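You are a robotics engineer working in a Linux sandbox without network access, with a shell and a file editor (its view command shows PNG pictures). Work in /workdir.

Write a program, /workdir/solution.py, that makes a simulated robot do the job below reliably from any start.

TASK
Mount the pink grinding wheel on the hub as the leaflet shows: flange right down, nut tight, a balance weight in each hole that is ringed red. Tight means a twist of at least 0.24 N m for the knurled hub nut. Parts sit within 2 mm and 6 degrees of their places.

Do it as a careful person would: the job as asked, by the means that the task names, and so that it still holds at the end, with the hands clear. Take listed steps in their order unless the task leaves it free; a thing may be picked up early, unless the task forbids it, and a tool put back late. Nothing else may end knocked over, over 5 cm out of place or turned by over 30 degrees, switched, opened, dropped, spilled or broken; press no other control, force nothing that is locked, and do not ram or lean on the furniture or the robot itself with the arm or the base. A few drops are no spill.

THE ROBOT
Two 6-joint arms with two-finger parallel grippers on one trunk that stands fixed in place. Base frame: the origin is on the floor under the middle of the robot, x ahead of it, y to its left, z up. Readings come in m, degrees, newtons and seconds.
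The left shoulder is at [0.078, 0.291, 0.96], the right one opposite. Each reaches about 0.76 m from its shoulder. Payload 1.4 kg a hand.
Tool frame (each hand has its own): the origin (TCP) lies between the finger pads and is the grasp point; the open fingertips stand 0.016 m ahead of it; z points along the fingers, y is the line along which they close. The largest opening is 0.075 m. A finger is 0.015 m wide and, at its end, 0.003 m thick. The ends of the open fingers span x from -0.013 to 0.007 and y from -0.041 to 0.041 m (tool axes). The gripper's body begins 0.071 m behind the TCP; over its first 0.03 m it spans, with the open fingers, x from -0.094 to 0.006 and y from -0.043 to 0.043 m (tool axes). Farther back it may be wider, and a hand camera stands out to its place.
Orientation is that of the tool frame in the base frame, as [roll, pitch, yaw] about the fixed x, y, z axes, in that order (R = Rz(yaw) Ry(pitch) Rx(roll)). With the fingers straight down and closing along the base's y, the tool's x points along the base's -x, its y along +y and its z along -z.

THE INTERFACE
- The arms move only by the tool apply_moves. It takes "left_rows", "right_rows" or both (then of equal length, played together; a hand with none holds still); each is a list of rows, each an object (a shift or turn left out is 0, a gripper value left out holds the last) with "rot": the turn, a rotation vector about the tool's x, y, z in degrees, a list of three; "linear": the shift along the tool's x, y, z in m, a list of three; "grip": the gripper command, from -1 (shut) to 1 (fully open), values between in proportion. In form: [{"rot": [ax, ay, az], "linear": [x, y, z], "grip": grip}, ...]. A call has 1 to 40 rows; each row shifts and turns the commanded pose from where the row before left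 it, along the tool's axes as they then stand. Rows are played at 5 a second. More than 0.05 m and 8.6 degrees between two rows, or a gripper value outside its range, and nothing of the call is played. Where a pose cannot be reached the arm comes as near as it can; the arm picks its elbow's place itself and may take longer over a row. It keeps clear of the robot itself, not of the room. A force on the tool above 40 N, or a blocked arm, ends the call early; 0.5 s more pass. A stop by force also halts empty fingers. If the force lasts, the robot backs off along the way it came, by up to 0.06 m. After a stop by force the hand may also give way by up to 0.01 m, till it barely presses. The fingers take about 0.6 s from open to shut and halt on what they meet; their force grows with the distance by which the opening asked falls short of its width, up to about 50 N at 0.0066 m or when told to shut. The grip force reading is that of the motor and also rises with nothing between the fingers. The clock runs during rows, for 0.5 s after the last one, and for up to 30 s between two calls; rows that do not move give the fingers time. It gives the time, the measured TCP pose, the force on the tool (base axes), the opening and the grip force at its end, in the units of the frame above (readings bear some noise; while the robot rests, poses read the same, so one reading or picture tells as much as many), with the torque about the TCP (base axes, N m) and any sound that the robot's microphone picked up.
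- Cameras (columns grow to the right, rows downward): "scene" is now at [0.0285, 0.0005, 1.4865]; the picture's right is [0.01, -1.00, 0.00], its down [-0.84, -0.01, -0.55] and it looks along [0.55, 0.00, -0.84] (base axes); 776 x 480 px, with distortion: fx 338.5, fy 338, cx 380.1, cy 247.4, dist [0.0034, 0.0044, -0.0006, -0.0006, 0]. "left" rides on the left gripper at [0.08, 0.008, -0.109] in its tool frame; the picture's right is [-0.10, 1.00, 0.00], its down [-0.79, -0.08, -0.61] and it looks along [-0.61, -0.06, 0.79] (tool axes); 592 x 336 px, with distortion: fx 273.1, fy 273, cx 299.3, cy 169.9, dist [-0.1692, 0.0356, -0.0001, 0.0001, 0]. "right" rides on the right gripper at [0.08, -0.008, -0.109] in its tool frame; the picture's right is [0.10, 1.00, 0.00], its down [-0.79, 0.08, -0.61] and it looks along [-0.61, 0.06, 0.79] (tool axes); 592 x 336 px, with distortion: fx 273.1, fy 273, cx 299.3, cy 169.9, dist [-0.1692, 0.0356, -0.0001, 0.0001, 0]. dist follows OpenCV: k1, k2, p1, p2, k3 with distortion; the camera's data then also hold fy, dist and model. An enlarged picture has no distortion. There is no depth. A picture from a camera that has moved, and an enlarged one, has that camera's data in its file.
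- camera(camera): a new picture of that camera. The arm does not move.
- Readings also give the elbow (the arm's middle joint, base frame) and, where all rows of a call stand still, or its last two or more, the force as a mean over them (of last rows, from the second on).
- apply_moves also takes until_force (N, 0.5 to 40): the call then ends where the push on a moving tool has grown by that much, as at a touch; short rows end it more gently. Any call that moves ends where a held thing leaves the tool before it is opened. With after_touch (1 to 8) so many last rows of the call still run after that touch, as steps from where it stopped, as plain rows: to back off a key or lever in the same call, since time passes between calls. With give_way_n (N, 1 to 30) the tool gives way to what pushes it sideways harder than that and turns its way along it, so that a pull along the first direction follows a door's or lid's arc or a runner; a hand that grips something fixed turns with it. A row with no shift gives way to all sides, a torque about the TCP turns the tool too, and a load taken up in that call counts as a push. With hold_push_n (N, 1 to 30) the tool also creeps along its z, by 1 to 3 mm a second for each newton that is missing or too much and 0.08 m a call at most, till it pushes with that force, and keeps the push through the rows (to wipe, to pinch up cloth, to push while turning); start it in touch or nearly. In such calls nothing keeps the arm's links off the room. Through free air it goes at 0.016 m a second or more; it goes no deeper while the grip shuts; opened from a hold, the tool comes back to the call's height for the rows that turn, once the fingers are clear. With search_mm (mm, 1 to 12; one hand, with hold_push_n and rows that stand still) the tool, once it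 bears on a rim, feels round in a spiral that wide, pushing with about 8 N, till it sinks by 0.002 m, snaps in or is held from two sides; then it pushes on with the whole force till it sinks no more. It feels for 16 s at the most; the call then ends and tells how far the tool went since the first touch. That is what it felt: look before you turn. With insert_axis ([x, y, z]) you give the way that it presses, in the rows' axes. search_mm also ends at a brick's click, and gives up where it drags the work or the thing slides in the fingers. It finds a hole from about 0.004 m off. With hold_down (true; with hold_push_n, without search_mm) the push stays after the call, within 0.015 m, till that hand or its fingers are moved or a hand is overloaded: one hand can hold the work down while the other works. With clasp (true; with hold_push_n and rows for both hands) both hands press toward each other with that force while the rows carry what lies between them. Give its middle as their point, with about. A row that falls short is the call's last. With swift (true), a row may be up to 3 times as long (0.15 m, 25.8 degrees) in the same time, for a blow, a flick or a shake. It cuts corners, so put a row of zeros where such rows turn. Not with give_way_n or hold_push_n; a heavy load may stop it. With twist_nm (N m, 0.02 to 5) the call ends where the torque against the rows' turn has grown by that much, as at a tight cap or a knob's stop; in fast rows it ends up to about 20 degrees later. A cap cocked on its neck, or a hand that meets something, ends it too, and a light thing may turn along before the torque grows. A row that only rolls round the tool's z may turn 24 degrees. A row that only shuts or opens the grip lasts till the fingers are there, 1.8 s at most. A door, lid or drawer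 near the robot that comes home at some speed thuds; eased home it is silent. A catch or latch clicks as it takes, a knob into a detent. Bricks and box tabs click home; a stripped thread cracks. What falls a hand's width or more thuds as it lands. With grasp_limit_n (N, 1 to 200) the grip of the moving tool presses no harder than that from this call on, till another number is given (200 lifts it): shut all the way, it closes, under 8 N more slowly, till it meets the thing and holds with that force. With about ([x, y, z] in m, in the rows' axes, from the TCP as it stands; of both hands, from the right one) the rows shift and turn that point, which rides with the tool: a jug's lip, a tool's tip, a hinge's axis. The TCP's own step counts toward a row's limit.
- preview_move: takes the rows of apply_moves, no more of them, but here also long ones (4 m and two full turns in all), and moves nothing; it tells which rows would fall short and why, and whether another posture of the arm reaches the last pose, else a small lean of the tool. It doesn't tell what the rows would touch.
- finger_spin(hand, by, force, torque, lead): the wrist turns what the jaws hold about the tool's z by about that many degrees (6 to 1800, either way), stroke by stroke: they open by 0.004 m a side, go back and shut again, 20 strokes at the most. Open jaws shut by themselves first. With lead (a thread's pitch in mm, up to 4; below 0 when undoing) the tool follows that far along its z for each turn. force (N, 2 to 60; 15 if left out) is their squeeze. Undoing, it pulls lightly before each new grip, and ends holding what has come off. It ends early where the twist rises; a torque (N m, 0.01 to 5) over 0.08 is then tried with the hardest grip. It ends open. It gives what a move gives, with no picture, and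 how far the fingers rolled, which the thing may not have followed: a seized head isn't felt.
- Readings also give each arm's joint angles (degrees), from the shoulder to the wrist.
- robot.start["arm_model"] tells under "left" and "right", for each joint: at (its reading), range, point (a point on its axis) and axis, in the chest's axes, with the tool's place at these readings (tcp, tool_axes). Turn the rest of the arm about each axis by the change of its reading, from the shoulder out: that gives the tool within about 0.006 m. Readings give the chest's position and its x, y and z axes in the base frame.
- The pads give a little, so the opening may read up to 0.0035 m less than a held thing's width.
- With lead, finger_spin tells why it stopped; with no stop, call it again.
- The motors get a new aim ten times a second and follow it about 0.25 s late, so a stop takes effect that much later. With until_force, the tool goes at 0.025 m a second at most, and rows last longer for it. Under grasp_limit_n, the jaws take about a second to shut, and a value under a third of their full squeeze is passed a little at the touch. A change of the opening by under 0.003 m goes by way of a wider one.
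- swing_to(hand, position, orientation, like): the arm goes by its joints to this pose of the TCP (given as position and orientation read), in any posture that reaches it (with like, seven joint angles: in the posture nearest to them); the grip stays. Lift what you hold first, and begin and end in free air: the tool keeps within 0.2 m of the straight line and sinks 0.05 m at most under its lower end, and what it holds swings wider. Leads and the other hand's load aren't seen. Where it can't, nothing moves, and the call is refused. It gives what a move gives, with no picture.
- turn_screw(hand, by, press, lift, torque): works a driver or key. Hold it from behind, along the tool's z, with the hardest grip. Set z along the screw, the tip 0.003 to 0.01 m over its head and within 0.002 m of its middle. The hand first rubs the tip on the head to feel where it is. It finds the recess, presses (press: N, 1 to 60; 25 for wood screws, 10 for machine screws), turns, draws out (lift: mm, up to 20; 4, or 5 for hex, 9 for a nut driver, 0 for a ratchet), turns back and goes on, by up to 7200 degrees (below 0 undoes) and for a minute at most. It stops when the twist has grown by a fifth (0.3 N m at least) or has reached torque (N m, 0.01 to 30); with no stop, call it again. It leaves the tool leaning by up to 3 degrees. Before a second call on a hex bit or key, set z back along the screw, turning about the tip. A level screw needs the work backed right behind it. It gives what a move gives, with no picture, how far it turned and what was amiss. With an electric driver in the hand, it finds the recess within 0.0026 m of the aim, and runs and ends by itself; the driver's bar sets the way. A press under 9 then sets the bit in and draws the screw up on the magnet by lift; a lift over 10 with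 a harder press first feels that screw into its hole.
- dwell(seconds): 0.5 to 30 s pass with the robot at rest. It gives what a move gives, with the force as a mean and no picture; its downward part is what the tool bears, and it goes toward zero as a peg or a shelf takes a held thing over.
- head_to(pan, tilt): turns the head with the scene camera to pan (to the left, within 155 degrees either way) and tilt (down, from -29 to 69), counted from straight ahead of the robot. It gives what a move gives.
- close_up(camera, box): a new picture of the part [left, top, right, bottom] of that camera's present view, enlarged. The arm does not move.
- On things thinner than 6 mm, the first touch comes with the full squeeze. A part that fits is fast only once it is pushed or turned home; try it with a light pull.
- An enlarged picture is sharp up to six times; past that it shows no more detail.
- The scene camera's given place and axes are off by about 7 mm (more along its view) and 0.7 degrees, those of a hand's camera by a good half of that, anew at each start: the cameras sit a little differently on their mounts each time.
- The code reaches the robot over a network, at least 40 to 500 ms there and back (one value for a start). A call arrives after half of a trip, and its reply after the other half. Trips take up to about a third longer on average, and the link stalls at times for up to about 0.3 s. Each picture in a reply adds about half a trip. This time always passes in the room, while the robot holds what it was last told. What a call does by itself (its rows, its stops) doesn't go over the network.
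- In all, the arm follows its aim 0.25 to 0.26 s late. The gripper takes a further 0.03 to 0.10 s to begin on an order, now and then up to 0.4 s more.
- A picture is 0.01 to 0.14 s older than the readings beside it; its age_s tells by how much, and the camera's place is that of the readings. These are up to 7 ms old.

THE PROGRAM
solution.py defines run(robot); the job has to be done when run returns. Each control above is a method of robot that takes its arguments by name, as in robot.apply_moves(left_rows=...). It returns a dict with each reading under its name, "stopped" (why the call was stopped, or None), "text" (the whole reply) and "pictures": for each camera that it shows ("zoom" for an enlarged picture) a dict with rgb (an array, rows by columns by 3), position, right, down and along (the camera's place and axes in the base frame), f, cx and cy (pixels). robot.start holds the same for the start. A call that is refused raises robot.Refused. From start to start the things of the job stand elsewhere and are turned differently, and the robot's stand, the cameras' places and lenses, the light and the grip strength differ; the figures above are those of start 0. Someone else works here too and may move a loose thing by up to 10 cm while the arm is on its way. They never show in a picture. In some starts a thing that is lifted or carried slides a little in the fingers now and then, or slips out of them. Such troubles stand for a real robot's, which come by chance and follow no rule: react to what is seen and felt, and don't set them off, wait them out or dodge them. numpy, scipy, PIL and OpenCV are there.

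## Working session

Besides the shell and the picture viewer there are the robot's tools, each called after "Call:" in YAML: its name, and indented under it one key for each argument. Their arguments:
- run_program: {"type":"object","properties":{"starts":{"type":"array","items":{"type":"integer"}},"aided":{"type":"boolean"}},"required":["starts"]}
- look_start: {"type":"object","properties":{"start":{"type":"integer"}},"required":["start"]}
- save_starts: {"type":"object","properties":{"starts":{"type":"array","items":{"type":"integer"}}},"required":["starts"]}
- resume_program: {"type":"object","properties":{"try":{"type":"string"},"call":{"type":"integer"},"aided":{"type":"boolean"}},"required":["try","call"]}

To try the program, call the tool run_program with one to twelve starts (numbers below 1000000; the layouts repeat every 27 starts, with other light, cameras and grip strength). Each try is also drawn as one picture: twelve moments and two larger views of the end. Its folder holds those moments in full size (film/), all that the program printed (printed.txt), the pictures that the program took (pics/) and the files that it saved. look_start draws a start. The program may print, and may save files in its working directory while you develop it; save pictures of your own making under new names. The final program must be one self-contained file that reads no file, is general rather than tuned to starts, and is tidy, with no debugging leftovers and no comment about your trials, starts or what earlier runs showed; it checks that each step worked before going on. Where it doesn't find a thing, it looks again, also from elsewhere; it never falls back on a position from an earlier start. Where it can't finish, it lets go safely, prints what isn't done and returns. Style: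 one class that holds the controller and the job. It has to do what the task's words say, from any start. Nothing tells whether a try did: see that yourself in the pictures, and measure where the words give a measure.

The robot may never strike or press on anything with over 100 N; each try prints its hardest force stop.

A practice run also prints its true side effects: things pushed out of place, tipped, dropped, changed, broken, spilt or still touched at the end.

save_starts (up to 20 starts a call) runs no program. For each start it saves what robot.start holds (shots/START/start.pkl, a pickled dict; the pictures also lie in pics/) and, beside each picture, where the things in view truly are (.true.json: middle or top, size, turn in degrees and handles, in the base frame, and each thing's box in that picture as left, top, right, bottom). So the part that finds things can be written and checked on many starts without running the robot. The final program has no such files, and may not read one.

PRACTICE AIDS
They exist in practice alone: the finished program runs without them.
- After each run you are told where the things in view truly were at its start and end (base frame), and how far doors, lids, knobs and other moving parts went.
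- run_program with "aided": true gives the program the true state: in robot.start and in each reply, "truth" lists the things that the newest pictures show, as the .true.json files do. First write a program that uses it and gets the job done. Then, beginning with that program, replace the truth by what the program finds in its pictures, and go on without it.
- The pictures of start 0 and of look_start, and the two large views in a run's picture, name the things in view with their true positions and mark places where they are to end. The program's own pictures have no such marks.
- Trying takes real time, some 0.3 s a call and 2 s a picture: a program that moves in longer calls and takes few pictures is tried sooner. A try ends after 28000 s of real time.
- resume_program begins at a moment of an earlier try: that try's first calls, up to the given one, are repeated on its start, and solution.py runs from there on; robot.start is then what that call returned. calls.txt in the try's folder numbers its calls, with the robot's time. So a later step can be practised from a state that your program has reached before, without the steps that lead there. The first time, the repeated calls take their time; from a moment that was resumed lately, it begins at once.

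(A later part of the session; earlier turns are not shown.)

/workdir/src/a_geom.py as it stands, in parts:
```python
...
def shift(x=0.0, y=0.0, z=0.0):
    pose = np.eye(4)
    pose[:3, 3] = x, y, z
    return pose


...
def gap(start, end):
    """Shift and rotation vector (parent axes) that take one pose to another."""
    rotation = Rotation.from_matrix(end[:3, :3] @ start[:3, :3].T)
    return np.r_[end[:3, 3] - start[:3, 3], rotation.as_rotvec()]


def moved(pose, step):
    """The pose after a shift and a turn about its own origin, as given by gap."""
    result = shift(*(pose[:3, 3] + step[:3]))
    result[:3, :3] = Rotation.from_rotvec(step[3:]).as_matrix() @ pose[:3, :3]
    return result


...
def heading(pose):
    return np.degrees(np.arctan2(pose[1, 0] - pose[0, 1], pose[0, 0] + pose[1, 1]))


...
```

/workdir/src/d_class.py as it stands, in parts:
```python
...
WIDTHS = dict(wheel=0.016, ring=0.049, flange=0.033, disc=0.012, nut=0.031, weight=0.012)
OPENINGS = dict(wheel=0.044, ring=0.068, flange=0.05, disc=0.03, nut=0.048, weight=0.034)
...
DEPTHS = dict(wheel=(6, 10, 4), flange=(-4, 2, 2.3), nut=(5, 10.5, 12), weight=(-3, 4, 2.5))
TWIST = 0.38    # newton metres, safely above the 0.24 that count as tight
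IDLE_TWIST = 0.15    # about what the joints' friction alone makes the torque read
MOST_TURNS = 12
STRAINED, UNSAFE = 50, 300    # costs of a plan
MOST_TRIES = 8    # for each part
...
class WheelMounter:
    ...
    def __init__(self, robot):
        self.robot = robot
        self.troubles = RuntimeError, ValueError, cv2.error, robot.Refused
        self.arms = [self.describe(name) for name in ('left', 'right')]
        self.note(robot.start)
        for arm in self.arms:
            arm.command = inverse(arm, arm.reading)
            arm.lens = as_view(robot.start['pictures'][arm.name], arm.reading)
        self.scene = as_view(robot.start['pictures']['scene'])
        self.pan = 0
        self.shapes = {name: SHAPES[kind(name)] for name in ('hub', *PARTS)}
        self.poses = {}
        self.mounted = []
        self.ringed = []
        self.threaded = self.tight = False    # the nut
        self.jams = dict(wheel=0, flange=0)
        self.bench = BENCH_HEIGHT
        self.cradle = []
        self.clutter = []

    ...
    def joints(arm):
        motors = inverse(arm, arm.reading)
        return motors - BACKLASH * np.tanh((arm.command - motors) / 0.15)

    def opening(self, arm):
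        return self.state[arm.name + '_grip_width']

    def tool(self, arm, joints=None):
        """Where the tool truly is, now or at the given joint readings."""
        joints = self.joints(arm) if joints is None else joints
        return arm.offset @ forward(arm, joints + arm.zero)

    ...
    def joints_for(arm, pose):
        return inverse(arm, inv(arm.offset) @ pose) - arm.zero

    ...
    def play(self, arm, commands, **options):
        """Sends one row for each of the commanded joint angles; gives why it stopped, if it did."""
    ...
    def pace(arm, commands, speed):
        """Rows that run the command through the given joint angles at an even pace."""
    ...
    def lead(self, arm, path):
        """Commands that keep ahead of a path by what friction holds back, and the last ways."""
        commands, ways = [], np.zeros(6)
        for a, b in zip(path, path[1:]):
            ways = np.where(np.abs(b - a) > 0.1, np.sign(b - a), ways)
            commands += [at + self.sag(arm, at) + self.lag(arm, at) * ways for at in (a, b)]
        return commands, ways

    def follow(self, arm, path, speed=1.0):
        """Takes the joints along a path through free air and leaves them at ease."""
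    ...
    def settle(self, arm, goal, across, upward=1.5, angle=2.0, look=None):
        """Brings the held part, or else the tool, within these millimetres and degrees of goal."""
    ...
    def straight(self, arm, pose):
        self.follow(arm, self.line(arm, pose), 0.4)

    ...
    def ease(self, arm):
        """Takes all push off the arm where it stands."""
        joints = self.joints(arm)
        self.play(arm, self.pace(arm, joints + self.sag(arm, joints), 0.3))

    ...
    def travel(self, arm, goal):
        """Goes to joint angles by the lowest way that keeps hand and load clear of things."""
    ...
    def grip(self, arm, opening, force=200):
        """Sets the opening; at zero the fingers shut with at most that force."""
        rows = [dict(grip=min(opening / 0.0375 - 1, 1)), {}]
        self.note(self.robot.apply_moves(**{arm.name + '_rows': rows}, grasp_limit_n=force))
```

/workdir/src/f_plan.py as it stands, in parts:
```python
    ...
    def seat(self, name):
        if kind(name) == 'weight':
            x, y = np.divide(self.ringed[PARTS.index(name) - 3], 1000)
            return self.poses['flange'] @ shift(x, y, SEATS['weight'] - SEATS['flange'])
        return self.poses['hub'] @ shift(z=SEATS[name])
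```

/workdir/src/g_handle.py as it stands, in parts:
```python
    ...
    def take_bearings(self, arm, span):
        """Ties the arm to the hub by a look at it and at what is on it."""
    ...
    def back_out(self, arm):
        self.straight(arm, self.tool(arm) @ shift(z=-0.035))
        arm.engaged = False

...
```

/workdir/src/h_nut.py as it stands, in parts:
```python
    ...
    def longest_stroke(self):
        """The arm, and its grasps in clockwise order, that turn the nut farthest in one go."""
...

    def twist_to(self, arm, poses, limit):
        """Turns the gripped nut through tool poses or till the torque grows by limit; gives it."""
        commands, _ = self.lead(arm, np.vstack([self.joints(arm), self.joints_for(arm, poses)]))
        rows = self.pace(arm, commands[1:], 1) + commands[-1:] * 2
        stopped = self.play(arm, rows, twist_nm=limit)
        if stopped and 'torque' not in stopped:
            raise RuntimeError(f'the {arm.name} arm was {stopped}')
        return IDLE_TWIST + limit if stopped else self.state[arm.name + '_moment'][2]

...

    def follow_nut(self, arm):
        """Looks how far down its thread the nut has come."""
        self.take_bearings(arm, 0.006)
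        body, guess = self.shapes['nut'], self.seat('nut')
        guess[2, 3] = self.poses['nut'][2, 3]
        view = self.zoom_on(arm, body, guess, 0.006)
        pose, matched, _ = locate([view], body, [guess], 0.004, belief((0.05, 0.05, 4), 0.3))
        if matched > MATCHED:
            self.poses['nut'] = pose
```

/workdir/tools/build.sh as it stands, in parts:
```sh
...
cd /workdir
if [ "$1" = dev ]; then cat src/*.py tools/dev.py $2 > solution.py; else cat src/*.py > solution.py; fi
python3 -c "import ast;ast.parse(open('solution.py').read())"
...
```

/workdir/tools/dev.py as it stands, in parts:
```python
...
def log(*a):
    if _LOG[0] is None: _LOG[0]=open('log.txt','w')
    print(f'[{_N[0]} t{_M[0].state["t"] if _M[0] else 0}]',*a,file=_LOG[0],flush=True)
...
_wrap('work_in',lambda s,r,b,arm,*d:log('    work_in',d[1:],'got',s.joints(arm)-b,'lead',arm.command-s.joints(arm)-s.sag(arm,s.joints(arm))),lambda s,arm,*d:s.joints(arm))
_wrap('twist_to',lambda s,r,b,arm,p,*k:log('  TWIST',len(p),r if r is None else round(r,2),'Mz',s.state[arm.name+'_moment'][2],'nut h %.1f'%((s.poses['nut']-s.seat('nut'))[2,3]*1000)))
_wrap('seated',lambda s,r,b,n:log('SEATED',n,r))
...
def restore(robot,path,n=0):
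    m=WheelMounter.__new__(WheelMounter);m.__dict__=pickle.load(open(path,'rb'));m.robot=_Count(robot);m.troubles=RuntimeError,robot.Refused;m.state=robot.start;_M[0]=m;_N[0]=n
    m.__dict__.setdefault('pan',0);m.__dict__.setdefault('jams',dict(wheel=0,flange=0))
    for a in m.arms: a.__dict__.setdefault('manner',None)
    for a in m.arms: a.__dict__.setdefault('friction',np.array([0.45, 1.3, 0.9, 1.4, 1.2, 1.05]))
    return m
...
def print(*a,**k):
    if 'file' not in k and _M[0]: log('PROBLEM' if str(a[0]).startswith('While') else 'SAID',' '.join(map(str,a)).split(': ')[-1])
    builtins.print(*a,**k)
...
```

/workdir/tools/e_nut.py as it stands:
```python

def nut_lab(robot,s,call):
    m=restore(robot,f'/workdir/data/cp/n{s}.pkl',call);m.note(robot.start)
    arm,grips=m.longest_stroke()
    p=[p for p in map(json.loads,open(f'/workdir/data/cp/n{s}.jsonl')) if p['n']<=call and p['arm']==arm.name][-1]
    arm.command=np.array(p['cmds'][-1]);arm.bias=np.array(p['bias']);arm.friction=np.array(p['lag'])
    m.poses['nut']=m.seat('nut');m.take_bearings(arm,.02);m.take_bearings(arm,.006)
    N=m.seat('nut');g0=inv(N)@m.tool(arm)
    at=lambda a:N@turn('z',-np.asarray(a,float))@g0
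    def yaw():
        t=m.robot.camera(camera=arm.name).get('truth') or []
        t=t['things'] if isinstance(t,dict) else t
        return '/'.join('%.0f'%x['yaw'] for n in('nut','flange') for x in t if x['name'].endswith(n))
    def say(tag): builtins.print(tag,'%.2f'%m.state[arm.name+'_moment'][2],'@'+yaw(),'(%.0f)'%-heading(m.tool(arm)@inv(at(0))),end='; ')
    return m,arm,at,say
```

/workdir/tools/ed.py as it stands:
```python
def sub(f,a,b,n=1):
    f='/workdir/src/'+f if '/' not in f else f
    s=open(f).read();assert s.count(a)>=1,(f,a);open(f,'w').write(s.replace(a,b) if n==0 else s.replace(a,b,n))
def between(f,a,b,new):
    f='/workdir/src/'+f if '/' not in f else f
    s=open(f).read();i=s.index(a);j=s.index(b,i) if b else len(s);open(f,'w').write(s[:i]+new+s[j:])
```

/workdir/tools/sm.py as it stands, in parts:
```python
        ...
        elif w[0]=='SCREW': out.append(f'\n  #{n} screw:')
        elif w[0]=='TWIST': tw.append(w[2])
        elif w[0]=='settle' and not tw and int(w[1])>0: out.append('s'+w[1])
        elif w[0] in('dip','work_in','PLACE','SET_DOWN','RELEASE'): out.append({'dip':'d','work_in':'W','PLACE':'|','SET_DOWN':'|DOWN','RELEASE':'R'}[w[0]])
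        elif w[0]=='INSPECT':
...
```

```bash
cd /workdir
cat > /tmp/p.py <<'EOF'
exec(open('tools/ed.py').read())
between('src/h_nut.py','    def twist_to(','    def follow_nut(','''    def regrip(self, arm, grips):
        """Goes round the nut to the first of the grasps and grips it; gives their tool poses."""
        poses = self.poses['nut'] @ grips
        reached = norm(poses - self.tool(arm), axis=(1, 2)).argmin()
        self.follow(arm, self.joints_for(arm, poses[reached::-1]))
        self.settle(arm, poses[0], 2.5, 2, 3, lambda: self.follow_nut(arm))
        self.grip(arm, 0)
        if abs(self.opening(arm) - WIDTHS['nut']) > 0.003:
            raise RuntimeError('the fingers missed the nut')
        return shift(z=-0.001) @ self.poses['nut'] @ grips

    def ungrip(self, arm):
        self.ease(arm)
        self.grip(arm, OPENINGS['nut'])

    def twist_to(self, arm, poses, limit):
        """Turns the gripped nut through tool poses or till the torque grows by limit; gives it."""
        commands, _ = self.lead(arm, np.vstack([self.joints(arm), self.joints_for(arm, poses)]))
        rows = self.pace(arm, commands[1:], 1) + commands[-1:] * 2
        before, middle = self.tool(arm), inv(poses[len(poses) // 2])
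        stopped = self.play(arm, rows, twist_nm=limit)
        self.turned += heading(before @ middle) - heading(self.tool(arm) @ middle)
        if stopped and 'torque' not in stopped:
            raise RuntimeError(f'the {arm.name} arm was {stopped}')
        return IDLE_TWIST + limit if stopped else self.state[arm.name + '_moment'][2]

    def run_down(self, arm, grips):
        """Turns the nut till it is tight; gives its twist, and by how much that leapt at the end."""
        idle, twist, most = [IDLE_TWIST], 0, 0
        while self.turned < 360 * MOST_TURNS:
            poses, binds = self.regrip(arm, grips), twist > BINDING
            steps = [[moved(a, gap(a, b) * share)] for a, b in zip(poses, poses[1:])
                     for share in (0.5, 1)]
            for part in steps if binds else [poses[1:]]:
                torque = self.twist_to(arm, part, 1.5 * (TWIST if binds else BINDING))
                twist, most = torque - np.median(idle), max(most, twist)
                if twist > TWIST:
                    break
            self.ungrip(arm)
            if twist > TWIST:
                return twist, twist - most
            if twist < BINDING:
                idle.append(torque)
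        raise RuntimeError('the nut does not get tight')

    def run_up(self, arm, grips):
        """Turns the nut back off its thread and a little more, so that it catches afresh."""
        self.turned += FRESH_START
        while self.turned > 4:
            poses = self.regrip(arm, grips[::-1])
            self.twist_to(arm, poses[1:round(self.turned / 7.5) + 1], 3 * TWIST)
            self.ungrip(arm)

    def screw(self):
        """Tightens the nut. If it only binds, and doesn't stop dead on its seat, starts it anew."""
        arm, grips = self.longest_stroke()
        self.grip(arm, OPENINGS['nut'])
        self.travel(arm, self.joints_for(arm, self.poses['nut'] @ grips[0] @ shift(z=-0.035)))
        self.take_bearings(arm, 0.02)
        arm.engaged = True
        self.straight(arm, self.poses['nut'] @ grips[0])
        twist, leap = self.run_down(arm, grips)
        for _ in range(MOST_RESTARTS):
            if leap < DEAD_STOP:
                self.run_up(arm, grips)
                twist, leap = self.run_down(arm, grips)
        ending = 'bound softly' if leap < DEAD_STOP else 'stopped dead'
        print(f'The nut {ending} and took a twist of {twist:.2f} N m.')
        self.follow_nut(arm)
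        self.tight = (self.poses['nut'] - self.seat('nut'))[2, 3] < 0.0015
        self.back_out(arm)

''')
sub('src/d_class.py','''TWIST = 0.38    # newton metres, safely above the 0.24 that count as tight
IDLE_TWIST = 0.15    # about what the joints' friction alone makes the torque read
MOST_TURNS = 12
''','''TWIST = 0.62    # newton metres, well above the 0.24 that count as tight
IDLE_TWIST = 0.15    # about what the joints' friction alone makes the torque read
BINDING = 0.13    # the twist from which on the nut is turned in small steps
DEAD_STOP = 0.17    # the leap of the twist in one such step that tells of a firm seat
FRESH_START = 25    # degrees from where the thread caught to where it is to catch next
MOST_TURNS, MOST_RESTARTS = 9, 4
''')
sub('src/d_class.py','''        self.threaded = self.tight = False    # the nut
''','''        self.threaded = self.tight = False    # the nut
        self.turned = 0    # degrees since its thread caught
''')
sub('tools/dev.py',"'nut h %.1f'%((s.poses['nut']-s.seat('nut'))[2,3]*1000)))","'turned %.0f'%s.turned,'nut h %.1f'%((s.poses['nut']-s.seat('nut'))[2,3]*1000)))\n_wrap('run_down',lambda s,r,b,*a:log('RUNDOWN %.2f %.2f %.0f'%(*r,s.turned)))")
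sub('tools/dev.py',"m.__dict__.setdefault('pan',0);","m.__dict__.setdefault('pan',0);m.__dict__.setdefault('turned',0);")
sub('tools/sm.py',"        elif w[0]=='TWIST': tw.append(w[2])\n","        elif w[0]=='TWIST': tw.append(w[2])\n        elif w[0]=='RUNDOWN': out.append(f'[{len(tw)}x '+' '.join(x.lstrip('0') for x in tw[-6:])+f' leap {w[2]} {w[3]}]');tw=['']\n")
EOF
python3 /tmp/p.py; awk 'length>100' src/*; cat tools/ed.py; sed -n 18,30p src/h_nut.py
cat tools/e_nut.py > /tmp/e.py; cat >> /tmp/e.py <<'EOF'
def run(robot):
    m,arm,at,say=nut_lab(robot,202,int(CALL))
    _,grips=m.longest_stroke();arm.engaged=True
    m.poses['nut']=shift(z=.008)@m.seat('nut')
    def h(tag): m.follow_nut(arm);say('\n%s h%.1f t%.0f'%(tag,(m.poses['nut']-m.seat('nut'))[2,3]*1000,m.turned))
    h('start')
    def go(g,n): p=m.regrip(arm,g);m.twist_to(arm,p[1:n+1],2);say('tw');m.ungrip(arm);h('go')
    go(grips,31)
    m.run_up(arm,grips);h('up')
    go(grips,31);go(grips,31)
    m.turned+=60;m.run_up(arm,grips);h('up')
    go(grips,31);go(grips,31)
    m.turned+=360;m.run_up(arm,grips);h('up')
    go(grips,31);go(grips,31)
EOF
grep -m3 -A12 "SCREW" runs/086_start202/log.txt | cut -c1-100
```

```text
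        """Turns the nut till it is tight; gives its twist, and by how much that leapt at the end."""
def sub(f,a,b,n=1):
    f='/workdir/src/'+f if '/' not in f else f
    s=open(f).read();assert s.count(a)>=1,(f,a);open(f,'w').write(s.replace(a,b) if n==0 else s.replace(a,b,n))
def between(f,a,b,new):
    f='/workdir/src/'+f if '/' not in f else f
    s=open(f).read();i=s.index(a);j=s.index(b,i) if b else len(s);open(f,'w').write(s[:i]+new+s[j:])
    def regrip(self, arm, grips):
        """Goes round the nut to the first of the grasps and grips it; gives their tool poses."""
        poses = self.poses['nut'] @ grips
        reached = norm(poses - self.tool(arm), axis=(1, 2)).argmin()
        self.follow(arm, self.joints_for(arm, poses[reached::-1]))
        self.settle(arm, poses[0], 2.5, 2, 3, lambda: self.follow_nut(arm))
        self.grip(arm, 0)
        if abs(self.opening(arm) - WIDTHS['nut']) > 0.003:
            raise RuntimeError('the fingers missed the nut')
        return shift(z=-0.001) @ self.poses['nut'] @ grips

    def ungrip(self, arm):
        self.ease(arm)
[241 t325.1] SCREW []
[242 t329.2]   grip (0.048,) 0.048 0.0
[243 t333.8]     follow l 1 [ -15.   34.   79.   71.    2. -112.] err [-0.63  0.21  0.33 -0.04 -0.08
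[244 t333.8]   fit x q 0.72 d [-5.1  3.3 -0.1  0.1  1.1  0.2] at [443.6 157.5 740.2] tilt 1.2
[245 t336.9]     follow l 1 [ -14.   36.   84.   64.    2. -113.] err [ 0.08  0.17  0.32 -0.1   0.19
[246 t336.9]   fit x q 0.69 d [-0.1 -1.   1.1 -0.9  0.5  0.2] at [448.7 153.2 741.4] tilt 1.4
[247 t336.9]   fit nut q 0.57 d [-0.2  0.  -0.7 -0.3 -0.8  0. ] at [448.7 155.  849.9] tilt 1.0
[248 t340.1]     tap [ 0.25 -0.47  0.   -0.22  0.31  0.  ] got [ 0.53 -0.88  0.07 -0.39  0.3  -0.06]
[249 t340.1]   fit x q 0.68 d [-1.1 -0.2 -0.4 -0.1  0.5  0.3] at [447.7 154.1 739.9] tilt 0.8
[250 t340.1]   fit nut q 0.59 d [-0.1  0.   0.2 -0.4 -0.5  0. ] at [448.7 155.  850.1] tilt 0.9
[251 t343.3]     tap [-0.29  0.41  0.    0.11  0.    0.  ] got [-0.23  0.26 -0.04  0.1  -0.1  -0.01]
[252 t343.3]   fit x q 0.67 d [-0.7 -0.5  0.3 -0.1  0.5  0.1] at [448.1 153.8 740.6] tilt 0.7
[253 t343.3]   fit nut q 0.57 d [-0.1  0.  -0.2 -0.4 -0.7  0. ] at [448.7 155.  849.9] tilt 1.0
```

```bash
cd /workdir && ls runs | tail -30 && cat src/h_nut.py && cat tools/build.sh && cat /tmp/e.py
```

```text
085_start199
085_start200
085_start201
085_start202
085_start203
085_start204
085_start205
085_start206
085_start207
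085_start208
085_start209
086_start195
086_start198
086_start199
086_start202
086_start203
086_start206
086_start207
086_start208
087_start207
088_start202
089_start186
089_start187
089_start190
089_start194
089_start196
089_start201
089_start204
089_start205
089_start206

    # ------------------------------------------------------------ the nut

    def longest_stroke(self):
        """The arm, and its grasps in clockwise order, that turn the nut farthest in one go."""
        options, lean_costs = grasps('nut')
        free = self.awkwardness('nut', self.poses['nut'] @ options, OPENINGS['nut'], 0.02) < 4
        strokes = []
        for arm, first, lean in np.argwhere(free):
            turns = first - np.arange(len(options))
            turns = turns[:free[arm, turns, lean].argmin()]
            merit = len(turns) - 3 * lean_costs[lean]
            strokes.append((merit, self.arms[arm], options[turns, lean]))
        if not strokes:
            raise RuntimeError('neither hand has room to turn the nut')
        return max(strokes, key=lambda stroke: stroke[0])[1:]

    def regrip(self, arm, grips):
        """Goes round the nut to the first of the grasps and grips it; gives their tool poses."""
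        poses = self.poses['nut'] @ grips
        reached = norm(poses - self.tool(arm), axis=(1, 2)).argmin()
        self.follow(arm, self.joints_for(arm, poses[reached::-1]))
        self.settle(arm, poses[0], 2.5, 2, 3, lambda: self.follow_nut(arm))
        self.grip(arm, 0)
        if abs(self.opening(arm) - WIDTHS['nut']) > 0.003:
            raise RuntimeError('the fingers missed the nut')
        return shift(z=-0.001) @ self.poses['nut'] @ grips

    def ungrip(self, arm):
        self.ease(arm)
        self.grip(arm, OPENINGS['nut'])

    def twist_to(self, arm, poses, limit):
        """Turns the gripped nut through tool poses or till the torque grows by limit; gives it."""
        commands, _ = self.lead(arm, np.vstack([self.joints(arm), self.joints_for(arm, poses)]))
        rows = self.pace(arm, commands[1:], 1) + commands[-1:] * 2
        before, middle = self.tool(arm), inv(poses[len(poses) // 2])
        stopped = self.play(arm, rows, twist_nm=limit)
        self.turned += heading(before @ middle) - heading(self.tool(arm) @ middle)
        if stopped and 'torque' not in stopped:
            raise RuntimeError(f'the {arm.name} arm was {stopped}')
        return IDLE_TWIST + limit if stopped else self.state[arm.name + '_moment'][2]

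    def run_down(self, arm, grips):
        """Turns the nut till it is tight; gives its twist, and by how much that leapt at the end."""
        idle, twist, most = [IDLE_TWIST], 0, 0
        while self.turned < 360 * MOST_TURNS:
            poses, binds = self.regrip(arm, grips), twist > BINDING
            steps = [[moved(a, gap(a, b) * share)] for a, b in zip(poses, poses[1:])
                     for share in (0.5, 1)]
            for part in steps if binds else [poses[1:]]:
                torque = self.twist_to(arm, part, 1.5 * (TWIST if binds else BINDING))
                twist, most = torque - np.median(idle), max(most, twist)
                if twist > TWIST:
                    break
            self.ungrip(arm)
            if twist > TWIST:
                return twist, twist - most
            if twist < BINDING:
                idle.append(torque)
        raise RuntimeError('the nut does not get tight')

    def run_up(self, arm, grips):
        """Turns the nut back off its thread and a little more, so that it catches afresh."""
        self.turned += FRESH_START
        while self.turned > 4:
            poses = self.regrip(arm, grips[::-1])
            self.twist_to(arm, poses[1:round(self.turned / 7.5) + 1], 3 * TWIST)
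            self.ungrip(arm)

    def screw(self):
        """Tightens the nut. If it only binds, and doesn't stop dead on its seat, starts it anew."""
        arm, grips = self.longest_stroke()
        self.grip(arm, OPENINGS['nut'])
        self.travel(arm, self.joints_for(arm, self.poses['nut'] @ grips[0] @ shift(z=-0.035)))
        self.take_bearings(arm, 0.02)
        arm.engaged = True
        self.straight(arm, self.poses['nut'] @ grips[0])
        twist, leap = self.run_down(arm, grips)
        for _ in range(MOST_RESTARTS):
            if leap < DEAD_STOP:
                self.run_up(arm, grips)
                twist, leap = self.run_down(arm, grips)
        ending = 'bound softly' if leap < DEAD_STOP else 'stopped dead'
        print(f'The nut {ending} and took a twist of {twist:.2f} N m.')
        self.follow_nut(arm)
        self.tight = (self.poses['nut'] - self.seat('nut'))[2, 3] < 0.0015
        self.back_out(arm)

    def follow_nut(self, arm):
        """Looks how far down its thread the nut has come."""
        self.take_bearings(arm, 0.006)
        body, guess = self.shapes['nut'], self.seat('nut')
        guess[2, 3] = self.poses['nut'][2, 3]
        view = self.zoom_on(arm, body, guess, 0.006)
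        pose, matched, _ = locate([view], body, [guess], 0.004, belief((0.05, 0.05, 4), 0.3))
        if matched > MATCHED:
            self.poses['nut'] = pose
#!/bin/bash
# build.sh            -> final solution.py
# build.sh dev [e.py] -> with logging hooks (and an experiment's run())
cd /workdir
if [ "$1" = dev ]; then cat src/*.py tools/dev.py $2 > solution.py; else cat src/*.py > solution.py; fi
python3 -c "import ast;ast.parse(open('solution.py').read())"
python3 tools/smoke.py && echo smoke ok

def nut_lab(robot,s,call):
    m=restore(robot,f'/workdir/data/cp/n{s}.pkl',call);m.note(robot.start)
    arm,grips=m.longest_stroke()
    p=[p for p in map(json.loads,open(f'/workdir/data/cp/n{s}.jsonl')) if p['n']<=call and p['arm']==arm.name][-1]
    arm.command=np.array(p['cmds'][-1]);arm.bias=np.array(p['bias']);arm.friction=np.array(p['lag'])
    m.poses['nut']=m.seat('nut');m.take_bearings(arm,.02);m.take_bearings(arm,.006)
    N=m.seat('nut');g0=inv(N)@m.tool(arm)
    at=lambda a:N@turn('z',-np.asarray(a,float))@g0
    def yaw():
        t=m.robot.camera(camera=arm.name).get('truth') or []
        t=t['things'] if isinstance(t,dict) else t
        return '/'.join('%.0f'%x['yaw'] for n in('nut','flange') for x in t if x['name'].endswith(n))
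    def say(tag): builtins.print(tag,'%.2f'%m.state[arm.name+'_moment'][2],'@'+yaw(),'(%.0f)'%-heading(m.tool(arm)@inv(at(0))),end='; ')
    return m,arm,at,say
def run(robot):
    m,arm,at,say=nut_lab(robot,202,int(CALL))
    _,grips=m.longest_stroke();arm.engaged=True
    m.poses['nut']=shift(z=.008)@m.seat('nut')
    def h(tag): m.follow_nut(arm);say('\n%s h%.1f t%.0f'%(tag,(m.poses['nut']-m.seat('nut'))[2,3]*1000,m.turned))
    h('start')
    def go(g,n): p=m.regrip(arm,g);m.twist_to(arm,p[1:n+1],2);say('tw');m.ungrip(arm);h('go')
    go(grips,31)
    m.run_up(arm,grips);h('up')
    go(grips,31);go(grips,31)
    m.turned+=60;m.run_up(arm,grips);h('up')
    go(grips,31);go(grips,31)
    m.turned+=360;m.run_up(arm,grips);h('up')
    go(grips,31);go(grips,31)
```

```bash
cd /workdir && diff backup/src_085/h_nut.py src/h_nut.py; diff backup/src_085/d_class.py src/d_class.py; for f in src/*; do cmp $f backup/src_085/$(basename $f); done; cat tools/dev.py
```

```text
17a18,32
>     def regrip(self, arm, grips):
>         """Goes round the nut to the first of the grasps and grips it; gives their tool poses."""
>         poses = self.poses['nut'] @ grips
>         reached = norm(poses - self.tool(arm), axis=(1, 2)).argmin()
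>         self.follow(arm, self.joints_for(arm, poses[reached::-1]))
>         self.settle(arm, poses[0], 2.5, 2, 3, lambda: self.follow_nut(arm))
>         self.grip(arm, 0)
>         if abs(self.opening(arm) - WIDTHS['nut']) > 0.003:
>             raise RuntimeError('the fingers missed the nut')
>         return shift(z=-0.001) @ self.poses['nut'] @ grips
> 
>     def ungrip(self, arm):
>         self.ease(arm)
>         self.grip(arm, OPENINGS['nut'])
> 
21a37
>         before, middle = self.tool(arm), inv(poses[len(poses) // 2])
22a39
>         self.turned += heading(before @ middle) - heading(self.tool(arm) @ middle)
27,28c44,61
<     def stroke(self, arm, poses, enough):
<         """One clockwise stroke with the nut gripped anew; gives the torque at its end.
---
>     def run_down(self, arm, grips):
>         """Turns the nut till it is tight; gives its twist, and by how much that leapt at the end."""
>         idle, twist, most = [IDLE_TWIST], 0, 0
>         while self.turned < 360 * MOST_TURNS:
>             poses, binds = self.regrip(arm, grips), twist > BINDING
>             steps = [[moved(a, gap(a, b) * share)] for a, b in zip(poses, poses[1:])
>                      for share in (0.5, 1)]
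>             for part in steps if binds else [poses[1:]]:
>                 torque = self.twist_to(arm, part, 1.5 * (TWIST if binds else BINDING))
>                 twist, most = torque - np.median(idle), max(most, twist)
>                 if twist > TWIST:
>                     break
>             self.ungrip(arm)
>             if twist > TWIST:
>                 return twist, twist - most
>             if twist < BINDING:
>                 idle.append(torque)
>         raise RuntimeError('the nut does not get tight')
30,43c63,69
<         Given a torque that is enough, it goes step by step and ends there.
<         """
<         self.grip(arm, 0)
<         if abs(self.opening(arm) - WIDTHS['nut']) > 0.003:
<             raise RuntimeError('the fingers missed the nut')
<         steps = [[moved(a, gap(a, b) * share)] for a, b in zip(poses, poses[1:])
<                  for share in (0.5, 1)]
<         for part in steps if enough else [poses[1:]]:
<             torque = self.twist_to(arm, part, 2 * TWIST if enough else TWIST / 2)
<             if enough and torque > enough:
<                 break
<         self.ease(arm)
<         self.grip(arm, OPENINGS['nut'])
<         return torque
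---
>     def run_up(self, arm, grips):
>         """Turns the nut back off its thread and a little more, so that it catches afresh."""
>         self.turned += FRESH_START
>         while self.turned > 4:
>             poses = self.regrip(arm, grips[::-1])
>             self.twist_to(arm, poses[1:round(self.turned / 7.5) + 1], 3 * TWIST)
>             self.ungrip(arm)
46c72
<         """Runs the nut down its thread and tightens it."""
---
>         """Tightens the nut. If it only binds, and doesn't stop dead on its seat, starts it anew."""
53,69c79,88
<         idle, enough = [IDLE_TWIST], None
<         for _ in range(int(MOST_TURNS * 48 / len(grips))):
<             self.settle(arm, self.poses['nut'] @ grips[0], 2.5, 2, 3, lambda: self.follow_nut(arm))
<             poses = self.poses['nut'] @ grips
<             torque = self.stroke(arm, shift(z=-0.001) @ poses, enough)
<             if enough and torque > enough:
<                 print(f'The nut took a twist of {torque - np.median(idle):.2f} N m.')
<                 self.follow_nut(arm)
<                 self.tight = (self.poses['nut'] - self.seat('nut'))[2, 3] < 0.0015
<                 return self.back_out(arm)
<             if torque > np.median(idle) + TWIST / 3:
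<                 enough = np.median(idle) + TWIST
<             else:
<                 idle, enough = idle + [torque], None
<             reached = norm(poses - self.tool(arm), axis=(1, 2)).argmin()
<             self.follow(arm, self.joints_for(arm, poses[reached::-1]))
<         raise RuntimeError('the nut does not get tight')
---
>         twist, leap = self.run_down(arm, grips)
>         for _ in range(MOST_RESTARTS):
>             if leap < DEAD_STOP:
>                 self.run_up(arm, grips)
>                 twist, leap = self.run_down(arm, grips)
>         ending = 'bound softly' if leap < DEAD_STOP else 'stopped dead'
>         print(f'The nut {ending} and took a twist of {twist:.2f} N m.')
>         self.follow_nut(arm)
>         self.tight = (self.poses['nut'] - self.seat('nut'))[2, 3] < 0.0015
>         self.back_out(arm)
34c34
< TWIST = 0.38    # newton metres, safely above the 0.24 that count as tight
---
> TWIST = 0.62    # newton metres, well above the 0.24 that count as tight
36c36,39
< MOST_TURNS = 12
---
> BINDING = 0.13    # the twist from which on the nut is turned in small steps
> DEAD_STOP = 0.17    # the leap of the twist in one such step that tells of a firm seat
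> FRESH_START = 25    # degrees from where the thread caught to where it is to catch next
> MOST_TURNS, MOST_RESTARTS = 9, 4
85a89
>         self.turned = 0    # degrees since its thread caught
src/d_class.py backup/src_085/d_class.py differ: byte 2429, line 34
src/h_nut.py backup/src_085/h_nut.py differ: byte 822, line 18

# ======== dev hooks
import pickle,time,traceback,os
np.set_printoptions(precision=2,suppress=True,linewidth=200)
_LOG=[None];_N=[0];_M=[None];_FITS=[]
def log(*a):
    if _LOG[0] is None: _LOG[0]=open('log.txt','w')
    print(f'[{_N[0]} t{_M[0].state["t"] if _M[0] else 0}]',*a,file=_LOG[0],flush=True)
def mm(step): return np.r_[step[:3]*1000,np.degrees(step[3:])].round(1)
class _Count:
    def __init__(s,r): s.r=r;s.start=r.start;s.Refused=r.Refused
    def __getattr__(s,n):
        def f(**k):
            _N[0]+=1
            r=getattr(s.r,n)(**k)
            extra=[l for l in r.get('text','').split('\n') if l and not l.startswith(('t:','stops so','left_','right_','chest','head pan','left joints','right joints'))]
            if extra and n not in('close_up','camera'): log('TEXT',n,extra)
            if r.get('truth'): s.truth=r['truth']
            return r
        return f
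_init=WheelMounter.__init__
def _i(self,robot):
    _LOG[0]=None;_N[0]=0;_init(self,_Count(robot));_M[0]=self
WheelMounter.__init__=_i
_locate=locate
def locate(views,body,guesses,span,prior,others=()):
    r=_locate(views,body,guesses,span,prior,others)
    nm=([k for k,v in _M[0].shapes.items() if v is body]+['x'])[0].split()[-1]
    log('  fit',nm,'q %.2f'%r[1],'d',mm(gap(guesses[0],r[0])),'at',(r[0][:3,3]*1000).round(1),'tilt %.1f'%tilt(r[0]))
    ims=[]
    for v in views:
        im=v['rgb'][...,::-1].copy()
        for P,c in((guesses[0],(255,0,255)),(r[0],(0,255,0))):
            for u,w in outline(v,body,P,others)[1][::(3 if c[0] else 1)]:
                if 0<=u<im.shape[1]-1 and 0<=w<im.shape[0]-1: im[int(w):int(w)+2,int(u):int(u)+2]=c
        ims.append(cv2.resize(im,(592,336)) if len(views)>1 else im)
    cv2.imwrite('fit%04d_%s.jpg'%(_N[0],nm),np.hstack(ims))
    if KEEP: pickle.dump(([{k:x for k,x in v.items() if k not in('toned','edges')} for v in views],body,guesses,span,prior,others),open('fit%04d_%s.pkl'%(_N[0],nm),'wb'))
    return r
KEEP=False
def _wrap(name,after=None,before=None):
    f=getattr(WheelMounter,name,None)
    if f is None: return
    def g(self,*a,**k):
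        b=before(self,*a,**k) if before else None
        r=f(self,*a,**k)
        if after: after(self,r,b,*a,**k)
        return r
    setattr(WheelMounter,name,g)
_wrap('tap',lambda s,r,b,arm,step:log('    tap',step,'got',s.joints(arm)-b),lambda s,arm,step:s.joints(arm))
_wrap('follow',lambda s,r,b,arm,path,*a,**k:log('    follow',arm.name[0],len(np.atleast_2d(path)),s.joints(arm).round(0),'err',s.joints(arm)-np.atleast_2d(path)[-1],'bias',arm.bias.round(1),'lag',arm.friction.round(1)))
_wrap('settle',lambda s,r,b,arm,goal,*a,**k:log('  settle',_N[0]-b,'calls, left',mm(gap(s.tool(arm)@arm.hold,goal))),lambda *a,**k:_N[0])
def _sight(s,r,b,arm):
    r=s.tool(arm)@arm.hold;S=s.seat(arm.held);log('  SIGHT from seat',mm(gap(S,r))[:3],'axis',np.degrees(r[:2,2]*np.sign(r[2,2])-S[:2,2]).round(1),'yaw %.1f'%heading(inv(S)@r))
_wrap('sight',_sight)
_wrap('dip',lambda s,r,b,arm,d:log('    dip',d,'got',s.joints(arm)-b,'lead',arm.command-s.joints(arm)-s.sag(arm,s.joints(arm))),lambda s,arm,d:s.joints(arm))
_wrap('work_in',lambda s,r,b,arm,*d:log('    work_in',d[1:],'got',s.joints(arm)-b,'lead',arm.command-s.joints(arm)-s.sag(arm,s.joints(arm))),lambda s,arm,*d:s.joints(arm))
_wrap('twist_to',lambda s,r,b,arm,p,*k:log('  TWIST',len(p),r if r is None else round(r,2),'Mz',s.state[arm.name+'_moment'][2],'turned %.0f'%s.turned,'nut h %.1f'%((s.poses['nut']-s.seat('nut'))[2,3]*1000)))
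_wrap('run_down',lambda s,r,b,*a:log('RUNDOWN %.2f %.2f %.0f'%(*r,s.turned)))
_wrap('seated',lambda s,r,b,n:log('SEATED',n,r))
_wrap('grip',lambda s,r,b,arm,*a,**k:log('  grip',a,s.opening(arm),s.state[arm.name+'_grasp_force']))
_wrap('reconcile',lambda s,r,b,arm,*a:log('  reconcile',arm.zero,arm.offset[:3,3]*1000,'res',[mm(gap(s.tool(arm,q)@x,p)) for q,x,p in arm.sightings]))
for _n in('survey','calibrate','pick','place','screw','set_down','release'):
    _wrap(_n,None,lambda s,*a,_n=_n,**k:log(_n.upper(),[getattr(x,'name',x) for x in a if not isinstance(x,np.ndarray)]))
def checkpoint(m,tag):
    pickle.dump({k:v for k,v in m.__dict__.items() if k not in('robot','state','troubles')},open(f'cp_{tag}.pkl','wb'));log('CHECKPOINT',tag)
def restore(robot,path,n=0):
    m=WheelMounter.__new__(WheelMounter);m.__dict__=pickle.load(open(path,'rb'));m.robot=_Count(robot);m.troubles=RuntimeError,robot.Refused;m.state=robot.start;_M[0]=m;_N[0]=n
    m.__dict__.setdefault('pan',0);m.__dict__.setdefault('turned',0);m.__dict__.setdefault('jams',dict(wheel=0,flange=0))
    for a in m.arms: a.__dict__.setdefault('manner',None)
    for a in m.arms: a.__dict__.setdefault('friction',np.array([0.45, 1.3, 0.9, 1.4, 1.2, 1.05]))
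    return m
def truth(m,cam='scene',names=('wheel','flange','nut','weight')):
    r=m.robot.camera(camera=cam);t=r.get('truth') or []
    t=t['things'] if isinstance(t,dict) else t
    for x in t:
        if x['name'].split()[-1] in names: log('TRUTH',x['name'],x['centre'],'yaw',x['yaw'],'tilt',x['tilt'])
def _cp(m,tag):
    d={k:v for k,v in m.__dict__.items() if k not in('robot','state','troubles')};d['state']={k:v for k,v in m.state.items() if k!='pictures'}
    pickle.dump(d,open(f'cp{_N[0]:04d}_{tag}.pkl','wb'))
_wrap('advance',None,lambda s,name,*a:_cp(s,name.split()[0]))
import re
_play=WheelMounter.play;_take=WheelMounter.take_command;_LAST=[None]
def _p(self,arm,commands,**o):
    _LAST[0]=np.vstack([arm.command,commands]);return _play(self,arm,commands,**o)
def _t(self,arm):
    import sys
    if sys._getframe(1).f_code.co_name=='park': return _take(self,arm)
    txt=self.state['text'];r=re.search(r'in row (\d+)',txt)
    if 'torque grew' not in txt:
        k=int(r.group(1)) if r else len(_LAST[0])-1
        log('  STOPPED at',self.joints(arm).round(1),'F',self.state[arm.name+'_wrist_force'],'rows',len(_LAST[0])-1,_LAST[0][max(k-2,0):k+1,1:4].round(1).tolist())
    _take(self,arm)
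    if 'torque grew' not in txt: log('  RESYNC at',self.joints(arm).round(1),'cmd',arm.command.round(1),'F',self.state[arm.name+'_wrist_force'])
WheelMounter.play=_p;WheelMounter.take_command=_t
def resume(robot):
    """Restores whichever saved checkpoint matches the present readings."""
    import glob
    def d(f):
        s=pickle.load(open(f,'rb')).get('state')
        return 1e9 if not s else abs(s['t']-robot.start['t'])/100+sum(norm(np.subtract(s[k],robot.start[k])) for k in('left_joint angles','right_joint angles'))
    f=min(glob.glob('/workdir/data/cp/s*_[0-9]*.pkl'),key=d)
    m=restore(robot,f,int(f.split('_')[-1][:-4]));log('RESUMED',f,d(f));return m
import json
_PL=[None]
_play2=WheelMounter.play
def _p2(self,arm,commands,**o):
    import sys
    before=self.joints(arm);c0=arm.command.copy();who=sys._getframe(1).f_code.co_name
    load=self.sag(arm,before)-arm.bias;held=arm.held;bias=arm.bias.copy();lag=arm.friction.copy()
    r=_play2(self,arm,commands,**o)
    if _PL[0] is None or _PL[0][1] is not self: _PL[0]=(open('plays.jsonl','w'),self)
    R=lambda x:np.round(x,3).tolist()
    print(json.dumps(dict(n=_N[0],who=who,arm=arm.name,before=R(before),c0=R(c0),cmds=R(np.atleast_2d(commands)),after=R(self.joints(arm)),held=held,load=R(self.sag(arm,self.joints(arm))-arm.bias),bias=R(bias),lag=R(lag),stopped=bool(r),eng=arm.engaged,F=self.state[arm.name+'_wrist_force'],M=self.state[arm.name+'_moment'])),file=_PL[0][0],flush=True)
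    return r
WheelMounter.play=_p2
def fresh(robot):
    """A new controller in the middle of an earlier try."""
    s=dict(pickle.load(open('/workdir/shots/0/start.pkl','rb')));s.update(robot.start)
    s['pictures']={c:robot.camera(camera=c)['pictures'][c] for c in('left','right','scene')}
    class W:
        start=s;Refused=robot.Refused
        def __getattr__(_,n): return getattr(robot,n)
    m=WheelMounter(W())
    for a in m.arms: _take(m,a)
    return m
def until(m,count,n=6,first=True):
    for i in range(n):
        try:
            if i or not first:
                for a in m.arms: m.let_go(a)
                m.survey()
            if len(m.mounted)>=count: break
            m.advance(PARTS[len(m.mounted)],1)
        except RuntimeError as p: log('PROBLEM',p)
    print(m.mounted)

def _insp(s,r,b,name):
    pose,down=r;q=_Q[0][1];p=_Q[0][0];S=s.seat(name);_,aside,height=(p-S)[:3,3]*1000
    log('INSPECT',name,'q %.2f aside %.1f height %.1f tilt %.1f yaw %.1f'%(q,aside,height,tilt(p),heading(inv(S)@p)))
_Q=[None];_refine=refine
def refine(*a,**k):
    _Q[0]=_refine(*a,**k);return _Q[0]
_wrap('inspect',_insp)
_PLANS=[]
_wrap('plan',lambda s,r,b,*a:_PLANS.append(r))
_wrap('plan_turning',lambda s,r,b:_PLANS.append((r[0],'disc',r[1],r[2],r[4]@inv(r[3])@inv(r[2]))))
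def _plan(s,arm,name,manner,grasp,span):
    cost,_,_,_,end=[p for p in _PLANS if p[3] is grasp][-1];_PLANS.clear()
    log('PLAN',name,'%.1f'%cost,arm.name,'lean %.0f'%(180-tilt(grasp)),s.joints_for(arm,s.poses[name]@grasp).round(),s.joints_for(arm,end@grasp).round(),end[:3,3]*1000)
_wrap('pick',None,_plan)
import builtins
def print(*a,**k):
    if 'file' not in k and _M[0]: log('PROBLEM' if str(a[0]).startswith('While') else 'SAID',' '.join(map(str,a)).split(': ')[-1])
    builtins.print(*a,**k)
def fresh_on(robot):
    """A new controller when the wheel is on already."""
    m=fresh(robot);H=m.shapes['hub'];m.shapes['hub']=dict(stacked(H,SHAPES['wheel'],70),mark=H['mark'])
    assert m.find('hub',m.overview(0));m.bench=m.poses['hub'][2,3]
    for a in m.arms: m.calibrate(a)
    m.shapes['hub']=H
    return m
def plan_capsize(m,rng,T=113,near=0.2):
    options,_=grasps('flange');leans=np.arange(-50,101,5.)
    taking=m.awkwardness('flange',m.poses['flange']@options,.05);best=None
    for _ in range(60):
        a,r=rng.uniform(0,6.28),rng.uniform(.1,near);P=m.poses['hub'][:3,3]+(r*np.cos(a),r*np.sin(a),0)
        if m.space('flange',P[None])[0]<.052 or P[0]<.36 or P[1]<-.2: continue
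        ways=[]
        for j in np.flatnonzero(abs(leans)>=35):
            E=shift(*P+(0,0,.065))@turn('z',np.arange(0,360,10))@turn('y',T*np.sign(leans[j]))
            g=m.awkwardness('flange',E@options[0,j],.05)
            for k in(0,1):
                i=taking[k,:,j].argmin();ways.append((taking[k,i,j]+g[k].min(),k,options[i,j],E[g[k].argmin()]@options[0,j]@inv(options[i,j])))
        w=min(ways,key=lambda w:w[0])
        if best is None or w[0]<best[0]: best=w
        if w[0]<25: break
    return best
def capsize(m,seed,**k):
    m.survey()
    for a in m.arms: m.calibrate(a)
    for _ in range(3):
        cost,side,grasp,end=plan_capsize(m,np.random.default_rng(seed),**k);arm=m.arms[side]
        _PLANS.append((cost,'flange',arm,grasp,end))
        try:
            m.pick(arm,"flange","flange",grasp,.02);m.lift(arm,m.bench+.07);m.travel(arm,m.nearest_joints(arm,shift(z=.06)@end@grasp));m.straight(arm,end@grasp);m.release(arm);m.park(arm);break
        except RuntimeError as p:
            log('HARNESS',p);m.let_go(arm);m.survey()
            if 'flange' not in m.poses or tilt(m.poses['flange'])>45: break
    _cp(m,'capsized')
```

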